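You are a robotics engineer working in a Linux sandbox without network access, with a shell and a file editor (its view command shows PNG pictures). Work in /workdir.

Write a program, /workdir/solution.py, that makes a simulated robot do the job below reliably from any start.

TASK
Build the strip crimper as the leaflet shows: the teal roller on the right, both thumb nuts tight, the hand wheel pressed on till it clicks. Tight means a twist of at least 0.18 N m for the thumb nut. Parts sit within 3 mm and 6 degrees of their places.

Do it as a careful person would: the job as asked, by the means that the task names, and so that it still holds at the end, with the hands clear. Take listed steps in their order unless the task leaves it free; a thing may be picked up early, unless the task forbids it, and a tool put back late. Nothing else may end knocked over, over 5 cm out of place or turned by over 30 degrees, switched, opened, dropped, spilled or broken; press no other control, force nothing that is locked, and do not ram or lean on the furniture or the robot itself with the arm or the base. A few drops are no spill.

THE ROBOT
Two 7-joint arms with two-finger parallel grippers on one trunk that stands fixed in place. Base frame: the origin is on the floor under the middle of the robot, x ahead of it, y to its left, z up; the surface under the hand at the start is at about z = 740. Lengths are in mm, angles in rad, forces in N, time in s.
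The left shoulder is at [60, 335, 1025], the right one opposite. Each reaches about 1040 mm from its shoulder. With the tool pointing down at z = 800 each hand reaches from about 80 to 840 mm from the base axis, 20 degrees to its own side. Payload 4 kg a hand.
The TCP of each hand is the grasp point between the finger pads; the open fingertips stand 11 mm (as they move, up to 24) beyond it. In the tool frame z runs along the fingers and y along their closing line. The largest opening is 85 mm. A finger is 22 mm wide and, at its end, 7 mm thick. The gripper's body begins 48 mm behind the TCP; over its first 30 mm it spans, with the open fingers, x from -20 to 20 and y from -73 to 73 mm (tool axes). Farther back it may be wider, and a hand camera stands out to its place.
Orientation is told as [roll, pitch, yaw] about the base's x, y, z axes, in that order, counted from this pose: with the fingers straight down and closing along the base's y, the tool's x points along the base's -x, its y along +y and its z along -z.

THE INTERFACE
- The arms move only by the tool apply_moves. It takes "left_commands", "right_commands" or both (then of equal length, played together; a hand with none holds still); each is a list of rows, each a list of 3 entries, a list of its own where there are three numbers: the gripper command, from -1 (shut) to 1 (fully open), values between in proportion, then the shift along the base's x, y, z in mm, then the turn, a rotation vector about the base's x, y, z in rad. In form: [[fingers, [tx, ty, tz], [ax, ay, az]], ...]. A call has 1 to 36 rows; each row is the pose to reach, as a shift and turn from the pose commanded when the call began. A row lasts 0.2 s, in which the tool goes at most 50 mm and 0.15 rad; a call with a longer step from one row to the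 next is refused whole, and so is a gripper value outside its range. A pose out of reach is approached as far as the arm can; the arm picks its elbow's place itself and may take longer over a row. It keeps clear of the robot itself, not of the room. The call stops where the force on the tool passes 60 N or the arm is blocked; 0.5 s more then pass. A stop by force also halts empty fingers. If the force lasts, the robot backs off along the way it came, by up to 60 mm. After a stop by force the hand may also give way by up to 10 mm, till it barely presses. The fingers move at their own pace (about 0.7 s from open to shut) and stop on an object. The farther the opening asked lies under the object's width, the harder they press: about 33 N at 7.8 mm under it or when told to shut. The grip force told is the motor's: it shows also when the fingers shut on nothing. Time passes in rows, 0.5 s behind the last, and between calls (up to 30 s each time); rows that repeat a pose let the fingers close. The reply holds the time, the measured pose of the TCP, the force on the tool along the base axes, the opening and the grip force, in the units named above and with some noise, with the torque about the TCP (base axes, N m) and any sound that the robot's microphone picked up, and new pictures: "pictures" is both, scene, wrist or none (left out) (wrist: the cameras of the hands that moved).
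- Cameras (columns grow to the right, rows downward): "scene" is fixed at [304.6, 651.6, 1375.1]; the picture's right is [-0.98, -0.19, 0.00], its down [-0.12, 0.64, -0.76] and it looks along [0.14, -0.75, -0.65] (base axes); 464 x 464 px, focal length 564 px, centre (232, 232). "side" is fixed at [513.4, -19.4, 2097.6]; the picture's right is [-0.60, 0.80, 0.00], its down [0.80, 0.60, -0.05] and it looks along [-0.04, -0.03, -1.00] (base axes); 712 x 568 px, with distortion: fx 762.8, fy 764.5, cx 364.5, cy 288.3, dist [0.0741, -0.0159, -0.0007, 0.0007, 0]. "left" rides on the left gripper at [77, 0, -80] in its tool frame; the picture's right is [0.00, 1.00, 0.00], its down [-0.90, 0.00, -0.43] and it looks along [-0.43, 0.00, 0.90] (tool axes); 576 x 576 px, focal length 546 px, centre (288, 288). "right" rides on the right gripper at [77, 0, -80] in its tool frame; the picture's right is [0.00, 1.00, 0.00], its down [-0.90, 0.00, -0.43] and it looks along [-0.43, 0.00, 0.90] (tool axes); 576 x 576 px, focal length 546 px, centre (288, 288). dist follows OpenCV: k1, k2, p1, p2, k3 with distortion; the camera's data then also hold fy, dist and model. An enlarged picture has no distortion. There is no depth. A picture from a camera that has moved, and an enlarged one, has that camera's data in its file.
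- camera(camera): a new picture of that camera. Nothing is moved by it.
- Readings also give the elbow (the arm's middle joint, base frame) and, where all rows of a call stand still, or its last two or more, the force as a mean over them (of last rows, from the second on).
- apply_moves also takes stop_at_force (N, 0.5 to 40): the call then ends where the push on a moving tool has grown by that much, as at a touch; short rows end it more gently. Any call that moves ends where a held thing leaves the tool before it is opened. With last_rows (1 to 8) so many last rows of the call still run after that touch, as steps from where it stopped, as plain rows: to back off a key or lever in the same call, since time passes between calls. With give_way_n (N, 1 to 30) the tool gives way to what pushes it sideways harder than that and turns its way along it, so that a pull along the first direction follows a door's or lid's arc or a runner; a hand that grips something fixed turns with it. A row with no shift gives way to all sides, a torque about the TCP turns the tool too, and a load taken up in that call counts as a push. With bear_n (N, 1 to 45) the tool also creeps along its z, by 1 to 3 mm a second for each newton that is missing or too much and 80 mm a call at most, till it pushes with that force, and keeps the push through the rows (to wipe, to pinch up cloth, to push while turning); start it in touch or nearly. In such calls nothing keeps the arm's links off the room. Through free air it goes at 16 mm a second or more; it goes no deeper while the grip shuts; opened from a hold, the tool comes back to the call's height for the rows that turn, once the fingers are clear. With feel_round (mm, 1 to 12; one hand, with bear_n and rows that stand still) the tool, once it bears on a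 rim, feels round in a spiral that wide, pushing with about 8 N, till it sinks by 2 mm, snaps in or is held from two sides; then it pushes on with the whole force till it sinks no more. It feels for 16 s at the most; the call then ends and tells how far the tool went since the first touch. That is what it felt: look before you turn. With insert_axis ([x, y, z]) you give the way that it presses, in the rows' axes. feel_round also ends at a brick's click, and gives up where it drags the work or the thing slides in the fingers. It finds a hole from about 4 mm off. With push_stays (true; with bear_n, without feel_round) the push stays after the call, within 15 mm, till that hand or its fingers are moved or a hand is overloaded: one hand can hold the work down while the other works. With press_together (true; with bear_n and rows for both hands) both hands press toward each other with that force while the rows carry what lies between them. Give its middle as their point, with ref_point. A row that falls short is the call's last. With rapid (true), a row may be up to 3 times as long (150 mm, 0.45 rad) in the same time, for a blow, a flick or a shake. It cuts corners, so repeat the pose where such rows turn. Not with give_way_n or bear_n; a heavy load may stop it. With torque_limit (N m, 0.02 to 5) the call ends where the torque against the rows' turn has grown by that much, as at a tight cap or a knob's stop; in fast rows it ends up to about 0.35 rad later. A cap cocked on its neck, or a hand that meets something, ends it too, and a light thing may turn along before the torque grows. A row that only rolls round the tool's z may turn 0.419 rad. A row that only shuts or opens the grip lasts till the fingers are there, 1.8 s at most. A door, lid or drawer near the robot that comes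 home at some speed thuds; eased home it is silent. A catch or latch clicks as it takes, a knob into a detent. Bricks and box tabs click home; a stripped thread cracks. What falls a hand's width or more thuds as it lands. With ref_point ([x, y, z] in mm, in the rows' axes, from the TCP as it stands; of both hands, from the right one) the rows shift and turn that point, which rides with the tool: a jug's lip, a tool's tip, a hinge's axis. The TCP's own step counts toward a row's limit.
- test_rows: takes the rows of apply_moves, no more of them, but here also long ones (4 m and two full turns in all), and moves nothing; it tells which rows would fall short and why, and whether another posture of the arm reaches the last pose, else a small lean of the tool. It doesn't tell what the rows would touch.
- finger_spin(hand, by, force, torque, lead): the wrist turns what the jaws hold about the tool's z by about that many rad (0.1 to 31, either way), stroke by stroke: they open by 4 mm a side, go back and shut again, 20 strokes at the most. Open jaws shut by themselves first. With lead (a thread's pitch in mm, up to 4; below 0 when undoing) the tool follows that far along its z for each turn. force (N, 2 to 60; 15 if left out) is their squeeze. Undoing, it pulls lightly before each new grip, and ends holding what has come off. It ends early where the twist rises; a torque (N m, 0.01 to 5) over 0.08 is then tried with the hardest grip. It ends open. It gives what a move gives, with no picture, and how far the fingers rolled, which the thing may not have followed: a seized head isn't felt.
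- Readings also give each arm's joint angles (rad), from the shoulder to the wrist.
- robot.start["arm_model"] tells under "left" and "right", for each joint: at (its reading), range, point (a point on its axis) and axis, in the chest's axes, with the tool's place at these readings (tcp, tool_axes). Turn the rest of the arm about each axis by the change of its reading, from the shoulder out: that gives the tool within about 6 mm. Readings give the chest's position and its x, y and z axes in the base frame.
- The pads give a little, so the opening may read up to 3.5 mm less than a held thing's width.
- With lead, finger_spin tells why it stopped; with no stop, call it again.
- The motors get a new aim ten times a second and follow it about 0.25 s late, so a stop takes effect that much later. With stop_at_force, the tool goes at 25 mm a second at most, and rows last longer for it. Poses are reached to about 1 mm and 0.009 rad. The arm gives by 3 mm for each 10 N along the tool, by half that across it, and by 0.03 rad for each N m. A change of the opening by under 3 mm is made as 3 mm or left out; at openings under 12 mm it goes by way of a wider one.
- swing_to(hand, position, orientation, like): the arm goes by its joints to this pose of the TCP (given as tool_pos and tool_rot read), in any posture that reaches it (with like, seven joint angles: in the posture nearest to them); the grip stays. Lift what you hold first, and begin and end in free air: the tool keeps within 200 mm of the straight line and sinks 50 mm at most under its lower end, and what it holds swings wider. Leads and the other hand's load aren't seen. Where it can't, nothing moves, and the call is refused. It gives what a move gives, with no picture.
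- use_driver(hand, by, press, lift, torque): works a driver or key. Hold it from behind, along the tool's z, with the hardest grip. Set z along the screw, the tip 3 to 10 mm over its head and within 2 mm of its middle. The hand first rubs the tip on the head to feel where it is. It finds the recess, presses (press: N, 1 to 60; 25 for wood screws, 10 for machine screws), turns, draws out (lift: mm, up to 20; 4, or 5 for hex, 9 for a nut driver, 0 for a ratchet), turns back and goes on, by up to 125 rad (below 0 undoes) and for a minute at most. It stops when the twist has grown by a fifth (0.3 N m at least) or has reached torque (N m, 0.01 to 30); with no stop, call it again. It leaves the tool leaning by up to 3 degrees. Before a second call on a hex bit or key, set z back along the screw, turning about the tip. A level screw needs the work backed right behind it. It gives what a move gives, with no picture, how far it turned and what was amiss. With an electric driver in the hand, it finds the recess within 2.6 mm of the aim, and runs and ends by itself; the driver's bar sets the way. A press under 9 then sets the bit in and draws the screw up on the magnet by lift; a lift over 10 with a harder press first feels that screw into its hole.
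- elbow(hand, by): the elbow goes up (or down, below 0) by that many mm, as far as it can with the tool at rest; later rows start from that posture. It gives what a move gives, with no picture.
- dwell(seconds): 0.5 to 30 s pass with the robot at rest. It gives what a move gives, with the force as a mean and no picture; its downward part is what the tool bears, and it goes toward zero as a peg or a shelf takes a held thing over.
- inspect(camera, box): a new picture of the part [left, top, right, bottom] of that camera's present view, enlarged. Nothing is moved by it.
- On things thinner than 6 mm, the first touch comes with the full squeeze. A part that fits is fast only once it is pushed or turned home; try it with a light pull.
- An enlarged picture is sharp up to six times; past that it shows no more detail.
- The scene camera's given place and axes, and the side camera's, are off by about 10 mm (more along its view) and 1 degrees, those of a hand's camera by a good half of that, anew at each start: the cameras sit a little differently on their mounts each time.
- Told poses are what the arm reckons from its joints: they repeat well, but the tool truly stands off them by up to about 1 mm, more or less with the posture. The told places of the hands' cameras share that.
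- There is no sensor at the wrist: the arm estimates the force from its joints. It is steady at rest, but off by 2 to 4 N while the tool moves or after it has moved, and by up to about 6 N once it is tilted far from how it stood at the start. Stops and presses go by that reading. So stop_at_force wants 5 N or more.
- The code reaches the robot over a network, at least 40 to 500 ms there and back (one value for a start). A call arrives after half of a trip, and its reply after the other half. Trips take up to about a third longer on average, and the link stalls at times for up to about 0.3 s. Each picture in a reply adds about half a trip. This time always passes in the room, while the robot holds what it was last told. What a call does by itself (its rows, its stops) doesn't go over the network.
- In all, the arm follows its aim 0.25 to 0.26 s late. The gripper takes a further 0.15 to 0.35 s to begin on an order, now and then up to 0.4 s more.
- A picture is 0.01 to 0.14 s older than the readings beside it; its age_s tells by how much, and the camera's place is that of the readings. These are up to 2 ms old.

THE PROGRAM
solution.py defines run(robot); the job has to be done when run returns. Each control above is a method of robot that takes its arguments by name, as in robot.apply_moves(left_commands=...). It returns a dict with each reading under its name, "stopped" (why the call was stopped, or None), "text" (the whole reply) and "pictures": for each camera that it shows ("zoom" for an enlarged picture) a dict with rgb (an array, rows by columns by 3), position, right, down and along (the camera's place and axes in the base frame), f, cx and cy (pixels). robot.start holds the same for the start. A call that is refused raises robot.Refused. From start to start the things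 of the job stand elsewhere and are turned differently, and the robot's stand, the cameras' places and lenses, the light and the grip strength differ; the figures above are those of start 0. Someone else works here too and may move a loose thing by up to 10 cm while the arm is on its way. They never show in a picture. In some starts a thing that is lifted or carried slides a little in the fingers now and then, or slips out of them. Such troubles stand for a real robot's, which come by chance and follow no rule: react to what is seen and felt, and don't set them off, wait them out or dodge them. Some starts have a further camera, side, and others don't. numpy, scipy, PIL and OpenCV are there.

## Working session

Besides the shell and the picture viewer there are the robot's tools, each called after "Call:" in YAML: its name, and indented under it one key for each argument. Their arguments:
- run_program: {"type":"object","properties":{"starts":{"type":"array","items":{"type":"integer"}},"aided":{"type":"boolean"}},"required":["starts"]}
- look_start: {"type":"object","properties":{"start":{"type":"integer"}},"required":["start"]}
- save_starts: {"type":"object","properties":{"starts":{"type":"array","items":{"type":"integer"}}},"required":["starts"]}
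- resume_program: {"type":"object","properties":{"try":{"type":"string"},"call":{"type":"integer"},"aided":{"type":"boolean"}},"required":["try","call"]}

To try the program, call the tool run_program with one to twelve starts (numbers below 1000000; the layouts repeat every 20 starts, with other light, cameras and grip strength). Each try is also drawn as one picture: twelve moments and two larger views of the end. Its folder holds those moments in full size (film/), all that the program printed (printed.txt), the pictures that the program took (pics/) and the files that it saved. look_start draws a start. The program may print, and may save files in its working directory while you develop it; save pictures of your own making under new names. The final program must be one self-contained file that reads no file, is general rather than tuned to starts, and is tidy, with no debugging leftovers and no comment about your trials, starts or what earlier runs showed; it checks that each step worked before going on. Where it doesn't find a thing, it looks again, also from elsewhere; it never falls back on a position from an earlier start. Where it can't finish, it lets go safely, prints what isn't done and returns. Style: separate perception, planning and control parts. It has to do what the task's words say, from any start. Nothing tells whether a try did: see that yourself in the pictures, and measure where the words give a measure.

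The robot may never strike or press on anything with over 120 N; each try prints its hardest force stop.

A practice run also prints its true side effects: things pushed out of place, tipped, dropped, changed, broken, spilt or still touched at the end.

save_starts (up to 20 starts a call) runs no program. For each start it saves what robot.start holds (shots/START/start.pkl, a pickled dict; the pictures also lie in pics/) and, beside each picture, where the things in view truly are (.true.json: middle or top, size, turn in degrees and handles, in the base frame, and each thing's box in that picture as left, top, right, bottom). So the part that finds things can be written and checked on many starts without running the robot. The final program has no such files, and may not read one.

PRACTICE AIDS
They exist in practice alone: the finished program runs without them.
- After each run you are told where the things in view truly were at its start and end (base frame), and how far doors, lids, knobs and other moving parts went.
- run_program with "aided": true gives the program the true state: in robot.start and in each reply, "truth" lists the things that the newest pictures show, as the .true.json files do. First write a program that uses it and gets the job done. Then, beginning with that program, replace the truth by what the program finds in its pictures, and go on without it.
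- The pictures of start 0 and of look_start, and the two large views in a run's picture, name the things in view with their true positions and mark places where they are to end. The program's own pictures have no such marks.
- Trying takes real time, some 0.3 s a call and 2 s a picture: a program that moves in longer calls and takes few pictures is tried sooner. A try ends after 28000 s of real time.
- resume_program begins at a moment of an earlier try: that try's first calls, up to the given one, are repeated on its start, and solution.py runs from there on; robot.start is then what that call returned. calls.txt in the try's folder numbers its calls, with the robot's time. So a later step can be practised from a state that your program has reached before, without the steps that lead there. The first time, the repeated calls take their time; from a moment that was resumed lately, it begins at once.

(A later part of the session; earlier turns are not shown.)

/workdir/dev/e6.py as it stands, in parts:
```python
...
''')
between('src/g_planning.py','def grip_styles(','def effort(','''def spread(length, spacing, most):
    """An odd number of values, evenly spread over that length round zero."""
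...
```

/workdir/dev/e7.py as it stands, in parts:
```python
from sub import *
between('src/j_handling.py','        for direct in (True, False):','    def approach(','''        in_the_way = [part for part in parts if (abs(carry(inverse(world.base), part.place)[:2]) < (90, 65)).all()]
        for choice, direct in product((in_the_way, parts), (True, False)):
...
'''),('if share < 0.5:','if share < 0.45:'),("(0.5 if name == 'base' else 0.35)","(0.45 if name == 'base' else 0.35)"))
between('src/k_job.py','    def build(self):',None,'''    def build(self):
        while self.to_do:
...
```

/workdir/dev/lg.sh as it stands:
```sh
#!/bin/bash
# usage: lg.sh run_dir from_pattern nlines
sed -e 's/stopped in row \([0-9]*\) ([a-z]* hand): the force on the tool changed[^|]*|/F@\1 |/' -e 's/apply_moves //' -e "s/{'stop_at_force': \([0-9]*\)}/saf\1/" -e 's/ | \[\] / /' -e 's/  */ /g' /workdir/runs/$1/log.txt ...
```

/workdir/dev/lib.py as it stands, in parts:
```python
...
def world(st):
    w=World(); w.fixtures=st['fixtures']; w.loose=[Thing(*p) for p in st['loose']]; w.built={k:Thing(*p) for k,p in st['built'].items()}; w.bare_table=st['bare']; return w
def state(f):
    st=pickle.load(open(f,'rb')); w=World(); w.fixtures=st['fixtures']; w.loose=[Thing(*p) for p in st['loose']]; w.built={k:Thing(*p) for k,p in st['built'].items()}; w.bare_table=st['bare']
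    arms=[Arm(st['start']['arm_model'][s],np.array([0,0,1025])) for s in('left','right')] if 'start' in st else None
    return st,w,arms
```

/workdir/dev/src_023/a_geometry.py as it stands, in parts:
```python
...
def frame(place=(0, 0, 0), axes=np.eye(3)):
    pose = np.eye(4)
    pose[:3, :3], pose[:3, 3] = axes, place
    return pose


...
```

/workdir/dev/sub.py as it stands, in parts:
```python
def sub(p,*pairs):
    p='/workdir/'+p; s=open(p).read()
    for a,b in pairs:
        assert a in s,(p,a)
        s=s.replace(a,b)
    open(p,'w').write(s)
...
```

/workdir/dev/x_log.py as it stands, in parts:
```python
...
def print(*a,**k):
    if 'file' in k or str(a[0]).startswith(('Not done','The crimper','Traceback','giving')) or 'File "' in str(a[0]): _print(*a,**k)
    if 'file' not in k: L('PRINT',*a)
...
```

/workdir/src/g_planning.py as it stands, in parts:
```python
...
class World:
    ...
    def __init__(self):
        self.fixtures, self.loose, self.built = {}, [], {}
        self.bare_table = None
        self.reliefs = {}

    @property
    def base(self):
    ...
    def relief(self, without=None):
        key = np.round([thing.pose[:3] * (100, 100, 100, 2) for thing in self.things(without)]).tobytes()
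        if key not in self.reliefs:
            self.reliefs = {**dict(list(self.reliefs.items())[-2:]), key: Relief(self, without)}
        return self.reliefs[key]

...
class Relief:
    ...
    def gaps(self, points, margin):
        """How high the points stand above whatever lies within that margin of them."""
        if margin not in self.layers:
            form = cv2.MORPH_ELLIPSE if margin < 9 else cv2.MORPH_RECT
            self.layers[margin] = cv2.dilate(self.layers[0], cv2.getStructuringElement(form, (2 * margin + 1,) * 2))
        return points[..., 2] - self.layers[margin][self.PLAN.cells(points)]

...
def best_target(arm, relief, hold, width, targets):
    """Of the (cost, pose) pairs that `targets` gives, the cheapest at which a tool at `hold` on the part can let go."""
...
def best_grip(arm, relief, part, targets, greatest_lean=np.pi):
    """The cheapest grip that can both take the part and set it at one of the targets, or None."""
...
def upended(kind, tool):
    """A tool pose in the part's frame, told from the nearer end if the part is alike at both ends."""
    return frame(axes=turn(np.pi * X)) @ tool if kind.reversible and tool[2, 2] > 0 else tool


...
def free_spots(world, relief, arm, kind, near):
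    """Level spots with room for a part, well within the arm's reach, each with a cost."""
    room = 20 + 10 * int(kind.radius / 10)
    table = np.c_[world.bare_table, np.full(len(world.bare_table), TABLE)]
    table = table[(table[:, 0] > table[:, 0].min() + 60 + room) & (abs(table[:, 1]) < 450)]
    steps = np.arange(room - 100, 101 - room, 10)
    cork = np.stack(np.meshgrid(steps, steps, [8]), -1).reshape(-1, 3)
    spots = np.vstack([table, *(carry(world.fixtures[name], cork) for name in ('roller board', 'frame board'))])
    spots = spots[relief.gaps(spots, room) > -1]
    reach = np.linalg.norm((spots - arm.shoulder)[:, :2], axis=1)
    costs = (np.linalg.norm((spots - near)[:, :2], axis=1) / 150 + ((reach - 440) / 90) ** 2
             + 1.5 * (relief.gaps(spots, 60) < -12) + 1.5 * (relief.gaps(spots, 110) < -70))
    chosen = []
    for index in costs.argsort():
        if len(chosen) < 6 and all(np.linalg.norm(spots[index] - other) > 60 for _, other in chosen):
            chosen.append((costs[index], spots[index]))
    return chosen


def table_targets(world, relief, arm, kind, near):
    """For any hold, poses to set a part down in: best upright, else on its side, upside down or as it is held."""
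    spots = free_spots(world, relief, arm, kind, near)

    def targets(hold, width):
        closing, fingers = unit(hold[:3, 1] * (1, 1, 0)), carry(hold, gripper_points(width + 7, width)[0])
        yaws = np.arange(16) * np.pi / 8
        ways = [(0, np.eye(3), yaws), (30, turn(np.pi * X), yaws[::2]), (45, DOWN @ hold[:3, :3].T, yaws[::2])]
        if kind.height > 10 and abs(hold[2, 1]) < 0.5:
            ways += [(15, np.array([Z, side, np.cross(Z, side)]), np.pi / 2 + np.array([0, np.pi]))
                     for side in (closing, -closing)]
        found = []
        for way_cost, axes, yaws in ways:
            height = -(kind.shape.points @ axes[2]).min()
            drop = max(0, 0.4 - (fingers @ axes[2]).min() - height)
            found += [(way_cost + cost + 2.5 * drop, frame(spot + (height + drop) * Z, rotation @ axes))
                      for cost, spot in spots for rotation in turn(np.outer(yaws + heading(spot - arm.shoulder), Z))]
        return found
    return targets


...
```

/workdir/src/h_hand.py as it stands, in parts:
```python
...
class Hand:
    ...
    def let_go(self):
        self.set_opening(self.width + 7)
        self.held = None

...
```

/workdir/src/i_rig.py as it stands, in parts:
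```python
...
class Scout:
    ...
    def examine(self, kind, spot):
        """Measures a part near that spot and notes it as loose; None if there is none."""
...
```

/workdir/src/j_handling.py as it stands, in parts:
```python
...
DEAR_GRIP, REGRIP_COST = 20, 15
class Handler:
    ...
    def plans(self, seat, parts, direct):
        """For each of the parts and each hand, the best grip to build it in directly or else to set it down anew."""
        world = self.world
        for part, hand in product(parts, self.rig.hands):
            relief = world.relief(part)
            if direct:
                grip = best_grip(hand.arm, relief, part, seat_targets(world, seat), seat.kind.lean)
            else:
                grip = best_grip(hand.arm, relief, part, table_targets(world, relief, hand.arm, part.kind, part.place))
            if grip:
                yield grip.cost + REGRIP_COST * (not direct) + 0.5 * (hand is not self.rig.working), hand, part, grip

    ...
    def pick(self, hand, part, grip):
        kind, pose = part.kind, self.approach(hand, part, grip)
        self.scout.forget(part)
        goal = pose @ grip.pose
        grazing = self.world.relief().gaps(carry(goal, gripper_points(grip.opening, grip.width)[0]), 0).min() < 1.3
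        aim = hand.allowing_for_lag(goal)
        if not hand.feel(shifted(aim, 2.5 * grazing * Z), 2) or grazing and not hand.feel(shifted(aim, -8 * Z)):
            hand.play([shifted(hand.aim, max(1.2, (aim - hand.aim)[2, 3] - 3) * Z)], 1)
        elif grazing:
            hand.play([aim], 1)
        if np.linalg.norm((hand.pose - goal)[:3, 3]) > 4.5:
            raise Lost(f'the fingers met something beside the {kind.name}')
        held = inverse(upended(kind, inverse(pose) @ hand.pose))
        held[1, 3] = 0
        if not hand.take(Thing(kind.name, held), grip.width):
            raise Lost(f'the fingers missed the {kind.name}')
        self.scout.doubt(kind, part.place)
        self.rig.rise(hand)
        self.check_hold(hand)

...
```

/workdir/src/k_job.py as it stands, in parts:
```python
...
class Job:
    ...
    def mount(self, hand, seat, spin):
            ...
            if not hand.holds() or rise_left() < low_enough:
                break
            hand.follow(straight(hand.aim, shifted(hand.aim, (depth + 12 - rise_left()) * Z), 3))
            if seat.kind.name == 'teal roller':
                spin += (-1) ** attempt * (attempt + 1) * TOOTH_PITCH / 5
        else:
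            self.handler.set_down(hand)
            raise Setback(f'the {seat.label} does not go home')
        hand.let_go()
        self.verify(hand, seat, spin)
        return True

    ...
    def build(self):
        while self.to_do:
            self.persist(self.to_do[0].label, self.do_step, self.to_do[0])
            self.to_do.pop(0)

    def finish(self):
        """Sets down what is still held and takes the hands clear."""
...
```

View /workdir/runs/026_start49/film.png

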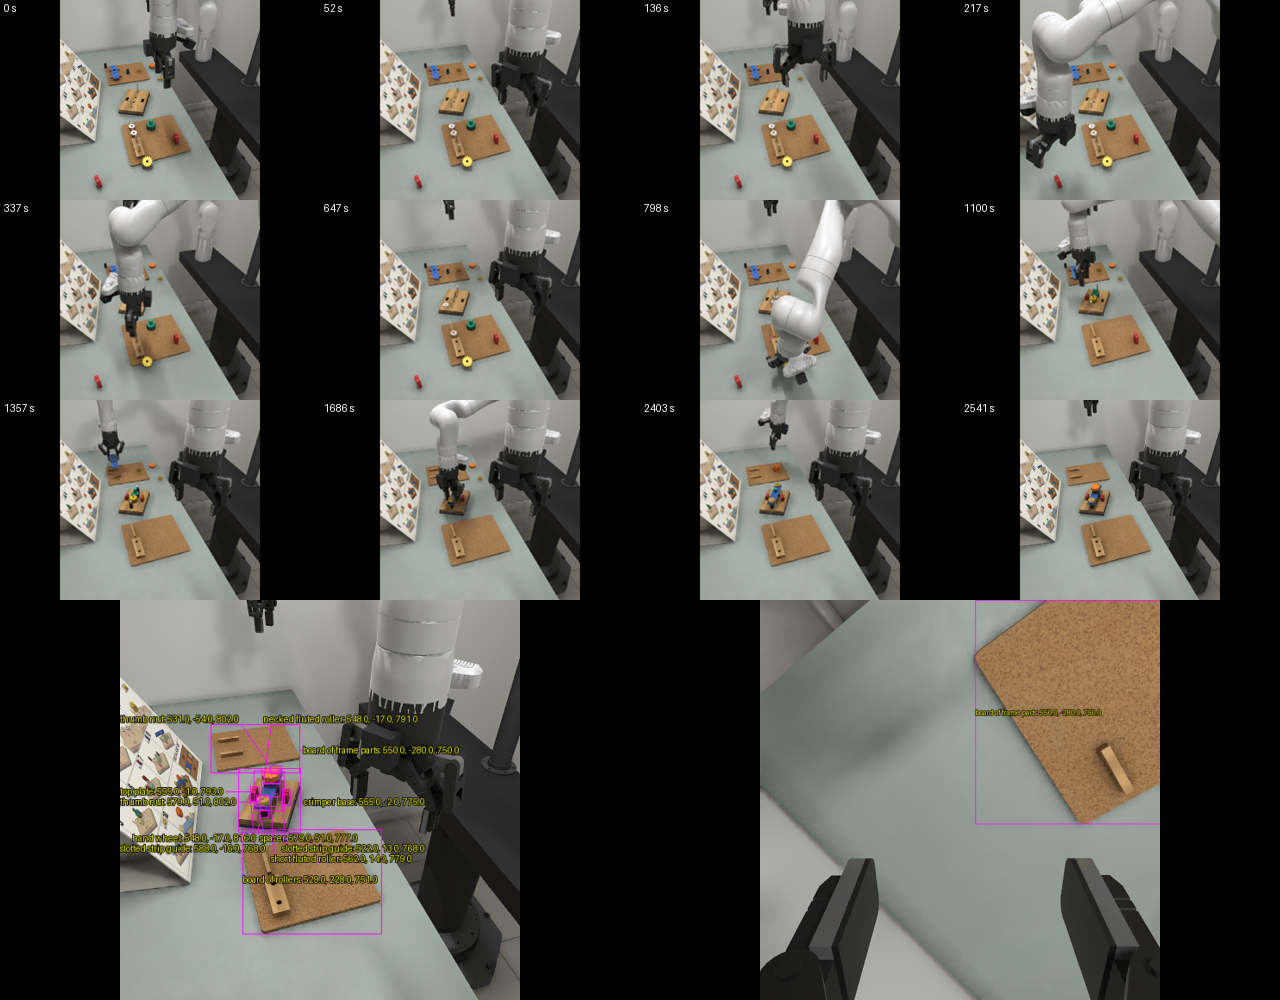

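```bash
cd /workdir; dev/lg.sh 026_start39 "\[647 " 170 170 | grep -v elbow
```

```text
[647 1083s] {} | stopped in row 3 (left hand): the held thing left the tool; the commanded pose is now the measured one F [-0.3, 0.2, 0.5] T [-0.18, -0.12, 0.12] P [385.2
[647 1083s] PRINT near strip guide: the left arm was stopped: stopped in row 3 (left hand): the held thing left the tool; the commanded pose is now the measured one
[649 1086s] ===== near strip guide rss 357
[679 1125s] SURVEY s100
[679 1125s] fixtures [('leaflet', [614.0, 5.0], -95), ('roller board', [409.0, 292.0], -89), ('frame board', [403.0, -230.0], -90), ('base', [389.0, 4.0], -98)]
[679 1125s] sightings guide [(0.81, 493, 271)]
[684 1133s] d101 part guide 0.78 [491.9 269.8 758.9] tilt 70.9 ERR [ 0.9 -0.2 -0.1] truetilt 71
[684 1133s] pick left guide [492. 270. 759.] cost 22.5 open 37 yaw,tilt (-3.07, array([ 0. , -0.04, 0. ]))
[689 1144s] d102 confirm guide 0.61 [-0.6 -0.2 0. -0. -0. 0.4] ERR [ 0.3 -0.4 0.1] truetilt 71
[691 1148s] d103 confirm guide 0.57 [ 0. 0.1 0. 0. -0. -0.1] ERR [ 0.3 -0.3 0.2] truetilt 71
[693 1153s] saf6 | F@8 F [0.9, -0.1, 2.1] T [0.04, -0.02, 0.15] P [479.5, 268.6, 784.9] w 38.0
[695 1156s] take True 24.4 24
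[697 1159s] d104 held guide 0.75 [11.3 0.2 27.2] d [ 1.2 0.2 -0.1 -0.5 6.5 0.8] ERR [ 1.3 -0.8 -0.2] truetilt 72 SLID
[697 1159s] SET_DOWN
[697 1159s] target (array([460., 150., 746.]), np.float64(90.0))
[701 1166s] d105 held guide 0.76 [11.3 0.2 27.2] d [-0. -0. 0. -0. -0.1 -0.1] ERR [ 1.1 -0.4 -0.3] truetilt 84 
[703 1174s] saf5 | F@7 F [1.4, 1.2, 0.6] T [-0.14, 0.03, 0.1] P [451.4, 133.8, 774.3] w 24.0
[710 1184s] d106 part guide 0.73 [460.3 150.4 745.4] tilt 90.8 ERR [ 1.3 -0.6 -0.6] truetilt 90
[710 1184s] pick left guide [460. 150. 745.] cost 20.9 open 37 yaw,tilt (-1.99, array([-0.35, 0.15, 0. ]))
[714 1192s] d107 confirm guide 0.78 [-0.2 -0.1 0. 0.1 -0. -0. ] ERR [ 1.1 -0.8 -0.4] truetilt 90
[716 1197s] d108 confirm guide 0.80 [-0.1 0.1 0.1 0. -0.1 0.3] ERR [ 1. -0.7 -0.3] truetilt 90
[718 1202s] saf6 | F@8 F [2.2, -0.1, 1.1] T [-0.03, 0.29, 0.01] P [466.6, 168.2, 765.1] w 36.8
[720 1205s] take True 24.0 24
[722 1208s] d109 held guide 0.79 [-9.8 -0.1 26.1] d [ 0.1 -0.1 0.1 -0.1 -0.2 0. ] ERR [-0. -1.2 -0. ] truetilt 90 
[722 1208s] SET_DOWN
[722 1208s] target (array([460., 150., 746.]), np.float64(90.0))
[724 1210s] d110 held guide 0.79 [-9.9 -0.2 26.2] d [-0.1 -0.1 0.1 -0. -0.1 0.1] ERR [ 0.6 -0.4 -0.2] truetilt 90 
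[726 1219s] saf5 | F@15 F [2.1, 0.0, 1.6] T [0.06, 0.12, -0.01] P [467.6, 167.3, 766.3] w 24.0
[734 1232s] d111 part guide 0.68 [460.9 150. 745.7] tilt 88.8 ERR [ 0.9 -1. -0.3] truetilt 90
[734 1232s] pick left guide [461. 150. 746.] cost 20.9 open 37 yaw,tilt (-2.0, array([-0.35, 0.16, 0. ]))
[738 1241s] d112 confirm guide 0.78 [-0.2 -0. 0. 0.1 -0. -0.4] ERR [ 0.7 -1. -0.2] truetilt 90
[740 1246s] d113 confirm guide 0.82 [-0.1 0.1 -0.1 0.1 -0. 0.1] ERR [ 0.6 -0.9 -0.3] truetilt 90
[742 1251s] saf6 | F@7 F [0.9, 0.3, 1.6] T [-0.05, 0.07, -0.15] P [468.0, 167.8, 765.2] w 36.8
[744 1254s] take True 24.0 24
[746 1257s] d114 held guide 0.81 [-10.1 0.1 26.3] d [ 0. 0.1 0.1 0. -0.1 0.2] ERR [ 1.3 -0.3 0.1] truetilt 90 
[746 1257s] SET_DOWN
[746 1257s] target (array([460., 150., 746.]), np.float64(90.0))
[748 1259s] d115 held guide 0.81 [-10.1 0.1 26.4] d [-0. 0. 0. 0. -0. 0.] ERR [ 1.5 -1.2 -0.3] truetilt 90 
[750 1268s] saf5 | F@13 F [0.7, 0.3, 1.5] T [-0.1, 0.06, 0.17] P [466.9, 167.9, 766.6] w 24.0
[758 1279s] d116 part guide 0.68 [460.6 149.7 745.5] tilt 86.4 ERR [ 0.6 -1.3 -0.5] truetilt 90
[758 1279s] pick left guide [461. 150. 745.] cost 20.9 open 37 yaw,tilt (-1.99, array([-0.35, 0.15, 0. ]))
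[762 1287s] d117 confirm guide 0.79 [-0.2 0.1 0. 0.1 -0. -0.2] ERR [ 0.4 -1.2 -0.3] truetilt 90
[764 1292s] d118 confirm guide 0.84 [ 0. 0.1 0.1 0.1 -0. 0. ] ERR [ 0.4 -1. -0.2] truetilt 90
[766 1297s] saf6 | F@9 F [1.0, 0.4, 2.3] T [-0.06, 0.15, 0.03] P [467.4, 168.0, 765.4] w 36.8
[768 1300s] take True 24.0 24
[770 1304s] d119 held guide 0.81 [-10.4 -0.1 26.3] d [-0. -0.1 0.2 -0. -0.1 -0.2] ERR [ 1. -0.9 -0.5] truetilt 90 
[770 1304s] SET_DOWN
[770 1304s] target (array([460., 150., 746.]), np.float64(90.0))
[772 1305s] d120 held guide 0.81 [-10.5 -0.1 26.4] d [-0.1 -0. 0.1 -0. 0. 0. ] ERR [ 0.6 -0.2 0.3] truetilt 90 
[774 1314s] saf5 | F@14 F [2.2, 1.3, 0.9] T [-0.17, 0.29, 0.06] P [467.5, 168.2, 766.5] w 24.0
[783 1327s] d121 part guide 0.72 [460.6 150. 746.2] tilt 86.0 ERR [ 0.6 -1. 0.2] truetilt 90
[783 1327s] pick left guide [461. 150. 746.] cost 20.9 open 37 yaw,tilt (-2.0, array([-0.34, 0.16, 0. ]))
[787 1336s] d122 confirm guide 0.77 [-0.2 0.2 0. 0.1 -0. -0. ] ERR [ 0.5 -0.8 0. ] truetilt 90
[789 1341s] d123 confirm guide 0.84 [-0.2 0.1 0.1 0.1 -0.1 -0.1] ERR [ 0.3 -0.7 0.1] truetilt 90
[791 1346s] saf6 | F@9 F [0.5, 0.7, 2.0] T [-0.16, -0.05, 0.09] P [468.1, 168.1, 765.2] w 37.2
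[793 1349s] take True 24.0 24
[795 1352s] d124 held guide 0.79 [-10.5 0.1 26.3] d [0. 0.1 0.1 0.1 0.1 0. ] ERR [ 0.6 -0.4 0.3] truetilt 90 
[795 1352s] SET_DOWN
[795 1352s] target (array([460., 150., 746.]), np.float64(90.0))
[797 1354s] d125 held guide 0.81 [-10.5 0.1 26.4] d [-0.1 0. 0.1 0.1 0.1 0. ] ERR [ 0.8 -1.1 0.2] truetilt 90 
[799 1363s] saf5 | F@12 F [2.5, 1.2, 1.9] T [-0.23, 0.31, 0.05] P [467.4, 168.4, 766.4] w 24.0
[807 1374s] d126 part guide 0.74 [460.8 150.3 746.5] tilt 86.3 ERR [ 0.8 -0.7 0.5] truetilt 90
[807 1374s] pick left guide [461. 150. 747.] cost 21.0 open 37 yaw,tilt (-1.98, array([-0.35, 0.15, 0. ]))
[811 1383s] d127 confirm guide 0.79 [-0.3 0.3 0. 0. -0. -0.2] ERR [ 0.4 -0.4 0.2] truetilt 90
[813 1388s] d128 confirm guide 0.83 [-0. 0. -0.1 0.1 -0. -0. ] ERR [ 0.4 -0.4 0.1] truetilt 90
[815 1393s] saf6 | F@10 F [1.8, 1.0, 1.0] T [-0.18, 0.19, 0.06] P [467.9, 168.4, 765.1] w 37.6
[817 1396s] take True 24.0 24
[819 1400s] d129 held guide 0.81 [-11.4 -0. 26.9] d [-0.7 -0. 1.4 0. -0.2 0.3] ERR [-0.2 -1.2 -1. ] truetilt 90 SLID
[819 1400s] SET_DOWN
[819 1400s] target (array([460., 150., 746.]), np.float64(90.0))
[822 1402s] d130 held guide 0.80 [-11.4 -0. 27. ] d [-0. 0. 0. 0.1 -0. 0.1] ERR [ 0.2 -1.2 -0.7] truetilt 90 
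[824 1412s] saf5 | F@14 F [1.3, 1.3, 1.3] T [-0.3, -0.02, 0.03] P [467.6, 169.3, 766.3] w 24.0
[832 1423s] d131 part guide 0.75 [460.5 150.6 745.4] tilt 90.3 ERR [ 0.5 -0.4 -0.6] truetilt 90
[832 1423s] pick left guide [460. 151. 745.] cost 20.9 open 37 yaw,tilt (-1.99, array([-0.35, 0.15, 0. ]))
[836 1432s] d132 confirm guide 0.77 [-0.1 0.2 0. 0. -0. -0.1] ERR [ 0.3 -0.2 -0.4] truetilt 90
[838 1437s] d133 confirm guide 0.81 [ 0.2 -0.1 0.1 0.1 -0. 0. ] ERR [ 0.5 -0.2 -0.3] truetilt 90
[840 1442s] saf6 | F@9 F [1.7, 1.7, 0.8] T [-0.36, 0.16, 0.03] P [466.6, 168.7, 764.8] w 37.6
[842 1445s] take True 24.0 24
[844 1448s] d134 held guide 0.79 [-10.9 0. 27. ] d [-0.7 0. 1.2 0.1 -0.4 -0.1] ERR [-0.2 -1.4 -0.9] truetilt 90 
[844 1448s] SET_DOWN
[844 1448s] target (array([460., 150., 746.]), np.float64(90.0))
[847 1451s] d135 held guide 0.80 [-10.9 0. 27. ] d [ 0. 0. -0. 0.1 -0. -0.1] ERR [-0.2 -2. -1.1] truetilt 91 
[849 1460s] saf5 | F@14 F [1.2, 0.5, 2.6] T [-0.09, 0.01, 0.19] P [467.4, 169.0, 766.8] w 24.0
[857 1471s] d136 part guide 0.72 [459.9 151. 745.1] tilt 90.3 ERR [ 0.9 -1. -0.9] truetilt 90
[857 1471s] PRINT near strip guide: no good grip on the guide was found
[859 1476s] ===== near strip guide rss 367
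[859 1476s] pick left guide [460. 151. 745.] cost 20.9 open 37 yaw,tilt (-2.01, array([-0.34, 0.16, 0. ]))
[863 1484s] d137 confirm guide 0.73 [ 0. -0.6 0. 0.1 0. 0.5] ERR [ 0.9 -1.6 -0.5] truetilt 90
[865 1488s] d138 confirm guide 0.77 [-0.2 0.2 -0.1 -0. -0. -0.1] ERR [ 0.7 -1.4 -0.7] truetilt 90
[867 1493s] saf6 | F@8 F [1.0, 1.2, 1.6] T [-0.17, 0.01, 0.08] P [467.0, 167.8, 765.1] w 37.6
[869 1496s] take True 24.0 24
[871 1500s] d139 held guide 0.78 [-10. 0.1 26.2] d [-0. 0.1 -0. 0. -0.2 0.1] ERR [ 0.4 -1.5 -0.4] truetilt 90 
[871 1500s] SET_DOWN
[871 1500s] target (array([460., 150., 746.]), np.float64(90.0))
[873 1501s] d140 held guide 0.79 [-10. 0.1 26.2] d [-0. 0.1 -0. -0. -0. -0. ] ERR [ 0.7 -1.4 -0.6] truetilt 90 
[875 1511s] saf5 | F@15 F [1.4, 1.8, 1.8] T [-0.31, 0.09, 0.0] P [466.3, 167.2, 766.3] w 24.0
[883 1524s] d141 part guide 0.66 [459.9 150.2 745.3] tilt 89.8 ERR [ 0.9 -0.8 -0.7] truetilt 90
[883 1524s] pick left guide [460. 150. 745.] cost 20.9 open 37 yaw,tilt (-2.0, array([-0.34, 0.16, 0. ]))
[887 1532s] d142 confirm guide 0.76 [-0.1 -0.3 0. 0.1 -0. 0.2] ERR [ 0.8 -1.1 -0.4] truetilt 90
[889 1537s] d143 confirm guide 0.82 [ 0.2 0.1 0. 0.1 -0. 0.2] ERR [ 1. -1. -0.4] truetilt 90
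[891 1543s] saf6 | F@9 F [1.6, 1.1, 2.2] T [-0.08, 0.11, 0.1] P [467.4, 167.5, 765.1] w 36.8
[893 1545s] take True 24.0 24
[895 1549s] d144 held guide 0.79 [-10. 0. 26.6] d [ 0.1 0. 0.1 0. -0.1 0.2] ERR [ 0.6 -1.3 -0.2] truetilt 90 
[895 1549s] SET_DOWN
[895 1549s] target (array([460., 150., 746.]), np.float64(90.0))
[897 1551s] d145 held guide 0.80 [-10.1 0. 26.7] d [-0. -0. 0. 0. -0. 0.1] ERR [ 0.5 -1.4 -0.6] truetilt 91 
[899 1560s] saf5 | F@15 F [1.8, 1.3, 0.7] T [-0.31, 0.27, -0.14] P [467.2, 167.7, 766.9] w 24.0
[908 1573s] d146 part guide 0.73 [461.2 150.4 746.4] tilt 86.6 ERR [ 1.2 -0.6 0.4] truetilt 90
[908 1573s] pick left guide [461. 150. 746.] cost 21.0 open 37 yaw,tilt (-1.98, array([-0.35, 0.15, 0. ]))
[912 1582s] d147 confirm guide 0.78 [-0.4 0.1 0. 0. -0. 0.1] ERR [ 0.7 -0.5 0.1] truetilt 90
[914 1586s] d148 confirm guide 0.84 [ 0. 0. 0. 0.1 -0.1 -0.1] ERR [ 0.7 -0.5 0.2] truetilt 90
[916 1591s] saf6 | F@7 F [1.4, 1.6, 0.6] T [-0.21, 0.17, -0.1] P [467.8, 168.3, 765.1] w 37.6
[918 1594s] take True 24.0 24
[920 1598s] d149 held guide 0.81 [-11.2 -0. 27.2] d [-0.8 -0. 1.3 0. -0.4 0.4] ERR [ 0.1 -1.4 -1. ] truetilt 90 SLID
[920 1598s] SET_DOWN
[920 1598s] target (array([460., 150., 746.]), np.float64(90.0))
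[922 1600s] d150 held guide 0.79 [-11.2 -0.1 27.1] d [ 0. -0. -0. 0. -0. 0.1] ERR [-0.2 -1.1 -1. ] truetilt 90 
[923 1605s] saf8 | stopped in row 21 (left hand): the held thing left the tool; the commanded pose is now the measured one F [1.1, 0.8, 0.4] T [-0.26, 0.09, 0.25] P [467.
[923 1605s] PRINT near strip guide: the spot for the guide is not free
[926 1610s] ===== near strip guide rss 367
[961 1656s] SURVEY s151
[961 1656s] fixtures [('leaflet', [614.0, 5.0], -95), ('roller board', [409.0, 292.0], -89), ('frame board', [403.0, -230.0], -90), ('base', [389.0, 5.0], -98)]
[961 1656s] sightings guide [(0.86, 466, 156)]
[966 1665s] d152 part guide 0.79 [466.1 154.7 745.6] tilt 91.0 ERR [ 1.1 -0.3 -0.4] truetilt 90
[966 1665s] pick left guide [466. 155. 746.] cost 16.2 open 37 yaw,tilt (-2.01, array([ 0.55, -0.26, 0. ]))
[976 1685s] d153 confirm guide 0.80 [ 0. 0.3 0. -0. 0.1 0.2] ERR [ 1.1 -0. -0.3] truetilt 90
[978 1690s] d154 confirm guide 0.79 [-0.2 0.1 0.1 -0.1 0. -0.1] ERR [ 0.9 0.1 -0.2] truetilt 90
[980 1695s] saf6 | F@8 F [0.4, -0.1, 1.2] T [-0.48, 0.03, 0.14] P [453.2, 130.3, 765.0] w 37.6
[982 1698s] take True 24.0 24
[984 1701s] d155 held guide 0.77 [11.3 -0. 31.4] d [ 0.5 -0. -0.8 -0. -0.1 0.4] ERR [0.3 0.4 0.7] truetilt 90 
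[984 1701s] SET_DOWN
[984 1701s] target (array([400., 232., 767.]), np.float64(0.0))
[995 1715s] d156 held guide 0.77 [11.3 -0.1 31.2] d [-0. -0. -0.2 -0. 0.1 0.3] ERR [ 0.3 -0.3 -0.4] truetilt 0 
[997 1724s] saf5 | F@13 F [-1.1, -0.1, 2.8] T [-0.52, 0.22, -0.13] P [386.5, 217.0, 794.0] w 24.0
[1008 1739s] d157 part guide 0.79 [400.7 232.1 766.5] tilt 0.2 ERR [ 0.7 0.1 -0.5] truetilt 0
[1008 1739s] pick left guide [401. 232. 767.] cost 4.4 open 37 yaw,tilt (-2.25, array([ 0., -0., 0.]))
[1012 1748s] d158 confirm guide 0.68 [-0.2 -0. 0. -0.1 -0. -0.3] ERR [ 0.5 0.1 -0.3] truetilt 0
[1014 1751s] d159 confirm guide 0.69 [ 0. -0.1 0. -0.1 0. 0.4] ERR [ 0.5 0. -0.3] truetilt 0
[1016 1756s] take True 24.0 24
[1018 1760s] d160 held guide 0.69 [ 0.2 0.1 26.3] d [-0. 0.1 0.1 0.1 0. -0.1] ERR [ 1.2 -0.1 0.1] truetilt 0 
[1018 1760s] target (array([353., 10., 767.]), np.float64(0.0))
[1021 1764s] d161 held guide 0.71 [ 0.2 0.1 26.4] d [ 0.1 -0. 0.1 0. -0.2 0.1] ERR [ 0.7 -0.3 -0.1] truetilt 0 
[1022 1764s] d162 base 0.79 [387.6 4.6 763.2] d [-1.2 0. -0.3 -0. 0. -0.1]
[1023 1769s] feel True off home [ 0. 0.9 22.3 0.3 0.1 0.2]
[1025 1770s] d163 held guide 0.68 [ 0.3 0.1 26.5] d [ 0. -0. 0. 0.1 0.1 -0. ] ERR [ 1. -0.5 -0.4] truetilt 0 
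[1026 1770s] d164 base 0.85 [387.5 4.6 763.2] d [-0. 0. 0. 0. -0. -0.]
[1028 1778s] saf6 | F@21 F [1.1, 1.1, 0.4] T [-0.33, 0.21, 0.03] P [350.9, 9.7, 794.3] w 24.0
[1028 1778s] feel False off home [ 0.3 -0.6 0.6 -0.2 -0.1 -0.3]
[1032 1783s] d165 built guide 0.74 d [ 0.1 -0.2 0.2 0.7 -0. -0.1] ERR [ 1. 0.4 -0.7] truetilt 0
[1032 1783s] ===== left spacer rss 376
[1032 1783s] pick left spacer [ 239. -122. 754.] cost 2.9 open 29 yaw,tilt (1.83, array([ 0., -0., 0.]))
[1036 1793s] d166 confirm spacer 0.82 [-1.5 -0.8 -0. -0. -0. -0.1] ERR [ 1.1 -0.5 0.6] truetilt 0
[1038 1797s] d167 confirm spacer 0.40 [-0. -0. -0. -0. -0. -0.3] ERR [ 1.1 -0.5 0.5] truetilt 0
[1040 1803s] take True 16.0 16
[1042 1806s] DROPPED spacer at [ 238. -123. 835.]
[1042 1806s] PRINT left spacer: test drop
[1045 1811s] ===== left spacer rss 376
[1076 1849s] SURVEY s168
[1076 1849s] fixtures [('leaflet', [614.0, 5.0], -95), ('roller board', [409.0, 292.0], -89), ('frame board', [403.0, -231.0], -90), ('base', [389.0, 5.0], -98)]
[1076 1849s] sightings spacer [(0.62, 226, -143), (0.21, 620, -210), (0.15, 284, -591), (0.14, 544, -591), (0.13, 516, -238), (0.11, 720, -220)]
[1081 1860s] d169 part spacer 0.73 [ 221.5 -135.3 748.4] tilt 90.0 ERR [2.5 0.7 0.4] truetilt 90
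[1081 1860s] pick right spacer [ 398. -215. 761.] cost 4.1 open 29 yaw,tilt (-2.88, array([ 0., -0., 0.]))
[1085 1869s] d170 confirm spacer 0.79 [-0.4 0.3 0. -0. -0.1 0.3] ERR [2.5 0.5 0.3] truetilt 0
[1087 1872s] d171 confirm spacer 0.65 [-0.1 0.1 0.1 0. -0. 0.1] ERR [2.4 0.5 0.4] truetilt 0
[1089 1878s] take True 16.0 16
[1091 1881s] d172 held spacer 0.66 [ 0.3 0. 21.4] d [-0.1 0. 0. -0. -0.1 -0. ] ERR [2.4 0.4 0.5] truetilt 0 
[1091 1881s] target (array([396., 62., 780.]), np.float64(0.1))
```

```bash
cd /workdir; dev/lg.sh 026_start39 "\[273 " 32 200 | grep -v elbow; echo; dev/lg.sh 026_start49 "\[305 " 30 200 | grep -v elbow; echo;  dev/lg.sh 026_start38 "===== right thumb nut" 26 200 | grep -v elbow; echo;  dev/lg.sh 026_start39 "===== right thumb nut" 26 200 | grep -v elbow
```

```text
[273 478s] DROPPED washer at [385. -12. 833.]
[273 478s] PRINT right washer: test drop
[276 482s] ===== right washer rss 342
[307 520s] SURVEY s045
[307 520s] fixtures [('leaflet', [614.0, 5.0], -95), ('roller board', [408.0, 292.0], -89), ('frame board', [403.0, -230.0], -90), ('base', [389.0, 4.0], -97)]
[307 520s] sightings washer [(0.49, 397, -1), (0.14, 544, -591)]
[311 528s] d046 part washer 0.63 [396.2 1.8 769. ] tilt 8.2 ERR [2.2 0.8 1. ] truetilt 11
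[311 528s] pick right washer [396. 2. 769.] cost 14.5 open 37 yaw,tilt (-1.89, array([ 0.14, 0.03, -0. ]))
[316 537s] d047 confirm washer 0.70 [-0.4 -0.4 0. 0. 0. -0.3] ERR [ 1.8 0.4 -0.2] truetilt 11
[318 541s] d048 confirm washer 0.64 [-0.2 0.1 -0. 0.1 -0. -1.7] ERR [ 1.6 0.5 -0.2] truetilt 11
[320 545s] take False 0.0 24
[320 545s] PRINT right washer: the fingers missed the washer
[323 550s] ===== right washer rss 342
[352 586s] SURVEY s049
[352 586s] fixtures [('leaflet', [614.0, 5.0], -95), ('roller board', [409.0, 292.0], -89), ('frame board', [403.0, -230.0], -90), ('base', [389.0, 5.0], -98)]
[352 586s] sightings washer [(0.5, 409, -2)]
[356 595s] d050 part washer 0.75 [407.4 -2.4 765.7] tilt 0.7 ERR [ 1.4 -0.4 -0.3] truetilt 0
[356 595s] pick left washer [407. -2. 766.] cost 14.6 open 37 yaw,tilt (2.88, array([ 0., -0., 0.]))
[361 604s] d051 confirm washer 0.77 [-0.4 0.1 0. 0. 0. 0.1] ERR [ 1. -0.3 -0.4] truetilt 0
[363 608s] d052 confirm washer 0.79 [0. 0. 0. 0. 0. 0.1] ERR [ 1.1 -0.3 -0.3] truetilt 0
[365 613s] saf6 | F@9 F [-0.9, -0.5, 1.8] T [0.06, -0.13, 0.09] P [410.4, -3.3, 786.7] w 37.6
[367 616s] take True 24.0 24
[369 618s] d053 held washer 0.79 [-4.5 -0. 22.1] d [ 0.2 -0. 0.1 -0. -0.1 0. ] ERR [ 1. -0.6 -0.6] truetilt 0 
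[369 618s] target (array([387., -13., 768.]), np.float64(0.1))
[371 623s] {} | stopped in row 6 (left hand): the held thing left the tool; the commanded pose is now the measured one F [0.8, 1.3, -0.4] T [-0.25, 0.05, 0.07] P [384.9, -16.8, 854.0] w 0.0
[371 623s] PRINT right washer: the left arm was stopped: stopped in row 6 (left hand): the held thing left the tool; the commanded pose is now the measured one
[374 627s] ===== right washer rss 346
[403 663s] SURVEY s054
[403 663s] fixtures [('leaflet', [614.0, 5.0], -95), ('roller board', [409.0, 291.0], -89), ('frame board', [403.0, -231.0], -90), ('base', [389.0, 4.0], -97)]
[403 663s] sightings washer [(0.75, 425, -33), (0.07, 581, -591)]
[407 671s] d055 part washer 0.64 [422.6 -30.1 766.2] tilt 2.8 ERR [2.6 0.9 0.2] truetilt 180
[407 671s] pick right washer [423. -30. 766.] cost 7.5 open 31 yaw,tilt (2.88, array([ 0., -0., 0.]))
[412 682s] d056 confirm washer 0.77 [-0.5 -0.2 0. 0. 0. -0.3] ERR [ 2.1 0.8 -0.1] truetilt 180

[305 535s] DROPPED washer at [604. 28. 832.]
[305 535s] PRINT left washer: test drop
[308 540s] ===== left washer rss 327
[340 582s] SURVEY s043
[340 582s] fixtures [('leaflet', [726.0, -24.0], -97), ('roller board', [530.0, 228.0], -88), ('frame board', [551.0, -280.0], -90), ('base', [557.0, -0.0], -115)]
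[340 582s] sightings washer [(0.39, 602, 28), (0.14, 389, -164), (0.1, 483, -273)]
[344 591s] d044 part washer 0.83 [603.2 28.3 768.2] tilt 0.8 ERR [0.2 0.3 2.2] truetilt 180
[344 591s] pick left washer [603. 28. 768.] cost 8.4 open 37 yaw,tilt (2.62, array([ 0., -0., 0.]))
[348 598s] d045 confirm washer 0.79 [-0.1 -0.1 0. -0. 0. -0.1] ERR [0.1 0.2 2.6] truetilt 180
[350 602s] d046 confirm washer 0.82 [-0. 0.2 0.1 0. 0. 0.1] ERR [0.1 0.4 2.6] truetilt 180
[354 610s] take False 0.0 24
[354 610s] PRINT left washer: the fingers missed the washer
[357 616s] ===== left washer rss 337
[388 656s] SURVEY s047
[388 656s] fixtures [('leaflet', [725.0, -24.0], -97), ('roller board', [530.0, 228.0], -89), ('frame board', [551.0, -280.0], -90), ('base', [557.0, -1.0], -115)]
[388 656s] sightings nut []
[393 667s] d048 part nut 0.80 [ 386.7 -165.4 747.7] tilt 0.4 ERR [-0.3 0.6 1.7] truetilt 0
[393 667s] sightings washer [(0.6, 603, 28), (0.23, 387, -171), (0.2, 690, -641), (0.18, 482, -273)]
[398 674s] d049 part washer 0.79 [603. 29.4 767.6] tilt 1.1 ERR [-0. 1.4 1.6] truetilt 180
[398 674s] pick right washer [603. 29. 768.] cost 8.8 open 37 yaw,tilt (-0.52, array([ 0., -0., 0.]))
[401 679s] d050 confirm washer 0.68 [-0.8 0. 0. -0. -0. -0.1] ERR [-0.8 1.5 2.1] truetilt 180
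[403 683s] d051 confirm washer 0.58 [-0.1 0. -0.1 0. 0. -0.3] ERR [-0.9 1.5 2. ] truetilt 180
[405 688s] saf6 | F@11 F [-1.5, 1.5, 1.3] T [-0.24, -0.13, -0.05] P [603.3, 28.5, 788.1] w 37.2
[407 691s] take True 23.7 24
[409 693s] d052 held washer 0.63 [ 0.2 0. 21.6] d [ 0.1 0. 0. -0. -0.1 0. ] ERR [-1. 2.2 1.9] truetilt 180 
[409 693s] target (array([565., 15., 772.]), np.float64(0.0))
[412 699s] d053 held washer 0.63 [ 0.2 -0. 21.5] d [ 0. -0. -0. -0. -0. -0.] ERR [0.6 1.5 1.7] truetilt 179 
[413 699s] d054 base 0.74 [557.2 0.2 764.6] d [-0.1 0.9 -2. -0. -0.1 0.2]
[414 703s] feel True off home [-0.3 -0.7 40.1 -0.5 -0.2 -0.1]
[416 704s] d055 held washer 0.64 [ 0.2 -0. 21.5] d [ 0. -0. -0. -0. -0. -0.] ERR [0.5 1.2 1.8] truetilt 179 
[417 704s] d056 base 0.74 [557.2 0.3 764.7] d [-0.1 0.1 0.1 -0. -0.1 0. ]

[718 1342s] ===== right thumb nut rss 366
[718 1342s] pick left nut [ 333. -252. 750.] cost 12.3 open 39 yaw,tilt (-3.14, array([ 0. , -0.28, 0. ]))
[728 1358s] d135 confirm nut 0.77 [-0. -0. 0. -0. -0. -0.1] ERR [ 0. 0.7 -1.2] truetilt 42
[730 1363s] d136 confirm nut 0.74 [ 0.1 -0.1 0. -0. 0. 0.2] ERR [ 0.1 0.7 -1.2] truetilt 42
[732 1368s] take True 24.7 26
[734 1371s] d137 held nut 0.77 [ 1.4 -0. 24.1] d [ 0. -0. -0. -0. 0. 0.] ERR [-0. 0.6 -1.6] truetilt 42 
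[734 1371s] SET_DOWN
[734 1371s] target (array([435., 159., 755.]), np.float64(0.0))
[739 1378s] d138 held nut 0.79 [ 1.4 -0. 24.1] d [-0. 0. -0. -0. -0.1 0.1] ERR [-0.6 1.4 -0.3] truetilt 1 
[741 1387s] saf5 | F@14 F [-0.2, 1.1, 1.5] T [-0.14, -0.16, 0.01] P [443.7, 154.0, 776.3] w 24.7
[749 1398s] d139 part nut 0.82 [436.3 158.6 753.9] tilt 0.3 ERR [-0.7 0.6 -0.1] truetilt 0
[749 1398s] pick left nut [436. 159. 754.] cost 1.4 open 39 yaw,tilt (2.62, array([ 0., -0., 0.]))
[752 1402s] d140 confirm nut 0.77 [ 0.2 -0.3 -0. -0. -0. -0.5] ERR [-0.4 0.3 0.8] truetilt 0
[754 1406s] d141 confirm nut 0.75 [ 0.1 -0. -0.1 -0. -0. -0.4] ERR [-0.4 0.3 0.7] truetilt 0
[756 1411s] take True 25.2 26
[758 1414s] d142 held nut 0.72 [-0.3 -0. 23.2] d [-0.1 -0. 0.1 0. -0. 0. ] ERR [-0.1 1.1 -0.2] truetilt 0 
[758 1414s] target (array([473., -69., 810.]), np.float64(0.2))
[760 1417s] d143 held nut 0.76 [-0.3 0. 23.1] d [ 0. 0. -0. 0. -0. 0.] ERR [-0.2 1.2 0.3] truetilt 0 
[761 1417s] d144 base 0.72 [454.9 -12.3 762.8] d [-0.9 1.2 -1.2 0.2 -0. -0.1]
[762 1420s] feel True off home [ 0.8 0.6 20.1 -0. -0.3 0. ]
[764 1420s] d145 held nut 0.76 [-0.3 0. 23.1] d [-0. 0. 0. -0. -0. 0.] ERR [ 0.4 0.5 -0.4] truetilt 0 
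[765 1420s] d146 base 0.73 [455. -12.3 762.7] d [ 0.1 -0. -0.1 0.1 0.2 -0.1]
[767 1426s] saf6 | F@13 F [-0.3, 1.0, 1.8] T [-0.17, -0.15, -0.07] P [472.1, -69.8, 831.6] w 25.2
[767 1426s] feel False off home [ 0.1 -0.7 7.2 0.2 0.4 -0.5]
[771 1431s] d147 built nut 0.79 d [-0.3 -0.4 6.4 0.6 -0.3 -0. ] ERR [-0.5 1.7 -0.5] truetilt 0
[773 1433s] d148 base 0.73 [454.7 -12.3 762.4] d [-0.3 0.1 -0.3 -0.1 0. -0.1]

[1273 2390s] ===== right thumb nut rss 376
[1273 2390s] pick right nut [ 261. -292. 747.] cost 5.9 open 39 yaw,tilt (-2.88, array([-0.12, 0.43, 0. ]))
[1282 2407s] d208 confirm nut 0.75 [-0.2 0.3 0. -0. 0. 0.6] ERR [3.3 0.4 0.9] truetilt 0
[1284 2412s] d209 confirm nut 0.77 [-0.1 0.2 -0.1 0. -0.1 -0.3] ERR [3.2 0.6 0.8] truetilt 0
[1286 2417s] saf6 | F@8 F [0.6, 1.0, -0.6] T [-0.22, 0.18, -0.02] P [267.2, -289.3, 764.9] w 39.2
[1288 2420s] take True 25.2 26
[1290 2423s] d210 held nut 0.75 [ 0.5 0. 21.5] d [ 0.2 0. 0.2 -0. 0.1 0. ] ERR [ 2.9 -0.3 -0. ] truetilt 0 
[1290 2423s] SET_DOWN
[1290 2423s] target (array([ 470., -370., 746.]), np.float64(0.0))
[1292 2427s] d211 held nut 0.78 [ 0.5 -0. 21.6] d [-0. -0. 0. -0. 0.1 0. ] ERR [ 2.8 -0.5 0.5] truetilt 0 
[1294 2436s] saf5 | F@14 F [0.3, -1.6, -1.8] T [0.12, 0.32, -0.11] P [477.9, -371.4, 766.6] w 25.2
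[1302 2448s] d212 part nut 0.65 [ 470.9 -369.7 747.2] tilt 0.9 ERR [ 2.9 -0.7 1.2] truetilt 0
[1302 2448s] pick right nut [ 471. -370. 747.] cost 1.6 open 39 yaw,tilt (3.14, array([ 0., -0., 0.]))
[1305 2452s] d213 confirm nut 0.75 [-0.4 0.4 0. -0. 0.1 -0.1] ERR [ 2.5 -0.3 0.9] truetilt 0
[1307 2456s] d214 confirm nut 0.61 [ 0.1 0.2 -0.1 0. -0. -0.7] ERR [ 2.6 -0.1 0.8] truetilt 0
[1309 2461s] take True 26.0 26
[1311 2464s] d215 held nut 0.67 [-0. -0. 22.5] d [-0.5 -0. -0.5 0. 0. 0. ] ERR [ 2.7 0.4 -0.6] truetilt 1 
[1311 2464s] target (array([379., -53., 809.]), np.float64(0.3))
[1314 2470s] d216 held nut 0.63 [-0.1 -0. 22.4] d [-0. -0. -0.1 -0. -0. -0. ] ERR [1.9 0.2 0.1] truetilt 1 
[1315 2470s] d217 base 0.79 [388.3 5.2 763.5] d [ 1.1 0.7 0.8 -0. -0.1 0.1]
[1316 2472s] feel True off home [ 0. 0.2 19.2 -0. 0.3 0.3]
[1318 2473s] d218 held nut 0.68 [-0. -0. 22.3] d [ 0.1 -0. -0. -0. -0. -0. ] ERR [ 2.5 0.3 -0.3] truetilt 1 
[1319 2473s] d219 base 0.85 [388.3 5.1 763.5] d [-0. -0.1 0. -0. -0.1 0. ]
[1321 2479s] saf6 | F@12 F [-0.2, -1.0, 2.3] T [0.12, 0.17, 0.01] P [378.0, -52.2, 830.8] w 26.0
[1321 2479s] feel False off home [-0.3 0. 6.3 0.2 0. 0.2]
[1325 2484s] d220 built nut 0.74 d [ 0.1 -0.1 7. -0. -0.1 -0.2] ERR [2. 0.7 1.1] truetilt 0
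[1327 2486s] d221 base 0.85 [388.6 5.1 763.7] d [ 0.3 -0. 0.2 0. 0. 0. ]
```

```bash
cd /workdir/dev; cat > ed.py <<'E'
from sub import *
sub('src/g_planning.py',("""        self.bare_table = None
        self.reliefs = {}
""","""        self.bare_table = None
        self.set_downs = []  # the places where the part of the present step has been set down so far
        self.reliefs = {}
"""),("""             + 1.5 * (relief.gaps(spots, 60) < -12) + 1.5 * (relief.gaps(spots, 110) < -70))
""","""             + 1.5 * (relief.gaps(spots, 60) < -12) + 1.5 * (relief.gaps(spots, 110) < -70)
             + 3 * sum(np.linalg.norm(spots - used, axis=1) < 50 for used in world.set_downs))
"""),("""    spots = free_spots(world, relief, arm, kind, near)

""","""    spots, urgency = free_spots(world, relief, arm, kind, near), 1 + len(world.set_downs)

"""),("""            found += [(way_cost + cost + 2.5 * drop, frame(spot + (height + drop) * Z, rotation @ axes))
""","""            found += [(urgency * way_cost + cost + 2.5 * drop, frame(spot + (height + drop) * Z, rotation @ axes))
"""))
sub('src/j_handling.py',("""        world = self.world
        for part, hand in product(parts, self.rig.hands):
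""","""        world = self.world
        extra = 0 if direct else REGRIP_COST * (1 + len(world.set_downs))
        for part, hand in product(parts, self.rig.hands):
"""),("grip.cost + REGRIP_COST * (not direct) + 0.5","grip.cost + extra + 0.5"),
("""        hand.let_go()
        if not self.scout.examine(kind, target""","""        hand.let_go()
        world.set_downs.append(target[:3, 3])
        if not self.scout.examine(kind, target"""),
(".min() < 1.3\n",".min() < 2.3\n"))
sub('src/k_job.py',("""            self.to_do.pop(0)
""","""            self.to_do.pop(0)
            self.world.set_downs.clear()
"""))
E
python ed.py; cat t43.py; cat > t49.py <<'E'
from lib import *
st,w,arms=state('/workdir/runs/026_start39/state_859.pkl')
part=[p for p in w.loose if p.name=='guide'][0]
for n in (0,1,2):
    w.set_downs=[part.place]*n
    for arm in arms:
        rel=w.relief(part); T=table_targets(w,rel,arm,part.kind,part.place)
        g=best_grip(arm,rel,part,T)
        if g:
            c,t=best_target(arm,rel,upended(part.kind,g.pose),g.width,T); print(n,arm.outward,g.cost,c,t[:3,3],t[2,2])
E
python t49.py
```

```text
from lib import *
import time
from multiprocessing import Pool
R=pickle.load(open('r33.pkl','rb'))
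ARMS=state(sorted(glob.glob('/workdir/runs/016_start33/state_*.pkl'))[0])[2]
def chain(w,part,log):
    seat=[s for s in STEPS if s.kind is part.kind][-1]
    for n in range(5):
        relief=w.relief(part)
        lifted_seat=lambda h,wd:[(0,frame((450,0,900),turn(a*Z))) for a in np.arange(12)*np.pi/6]
        for direct in (True,False):
            plans=[]
            for arm in ARMS:
                T=lifted_seat if direct else table_targets(w,relief,arm,part.kind,part.place)
                g=best_grip(arm,relief,part,T,part.kind.lean if direct else np.pi)
                if g: plans.append((g.cost,arm,g,T))
            if plans: break
        else: log.append('NOGRIP'); return False
        c,arm,g,T=min(plans,key=lambda p:p[0])
        log.append('%s%.0f(t%.0f)'%('D' if direct else 'i',c,np.degrees(angle_between((part.pose@g.pose)[:3,2],-Z))))
        if direct: return True
        part.pose=settled(part.kind,best_target(arm,relief,upended(part.kind,g.pose),g.width,T)[1]); log.append('->%.0f'%np.degrees(angle_between(part.pose[:3,2],Z)))
    return False
def one(r):
    f,n,s,e,a,b,ok,dt,pose,c=r; d=pickle.load(open(f,'rb')); w=world(d['world'])
    w.loose=[p for p in w.loose if np.linalg.norm(p.place-c)>4]; part=Thing(n,settled(KINDS[n],pose)); w.loose.append(part); log=[]
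    t0=time.process_time(); ok=chain(w,part,log)
    return f,n,d['truth'].get('tilt'),c,ok,log,time.process_time()-t0,pose
if __name__=='__main__':
    with Pool(2) as p: Q=p.map(one,[r for r in R if len(sys.argv)<2 or r[1] in sys.argv],1)
    ims=[]
    for f,n,t,c,ok,log,dt,pose in Q:
        if not ok or len(log)>1 or dt>5: print(f[18:30],n,t,c[2],' '.join(log),'%.0fs'%dt)
        if not ok:
            d=dbg(f); im=np.hstack([cv2.resize(draw(p,[(KINDS[n].shape,pose)]),(250,250),interpolation=cv2.INTER_AREA) for p in d['pics']]); cv2.putText(im,f[18:30],(3,14),0,.5,(0,255,255)); ims.append(im)
    print(len(Q),sum(q[4] for q in Q))
    if ims:
        ims=ims[:18]; ims+=[0*ims[0]]*(-len(ims)%3); cv2.imwrite('m.png',np.vstack([np.hstack(ims[i:i+3]) for i in range(0,len(ims),3)]))
0 1.0 20.948798054975487 15.50410883234314 [460.  150.  745.8] 0.0
0 -1.0 22.41192131195161 17.702996799123937 [510.  -80.  745.8] 0.0
1 1.0 36.352965748393785 31.045438319927282 [510.  150.  745.8] 0.0
1 -1.0 37.411921311951616 32.702996799123945 [510.  -80.  745.8] 0.0
2 1.0 51.352965748393785 46.04543831992728 [510.  150.  745.8] 0.0
2 -1.0 52.411921311951616 47.702996799123945 [510.  -80.  745.8] 0.0
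```

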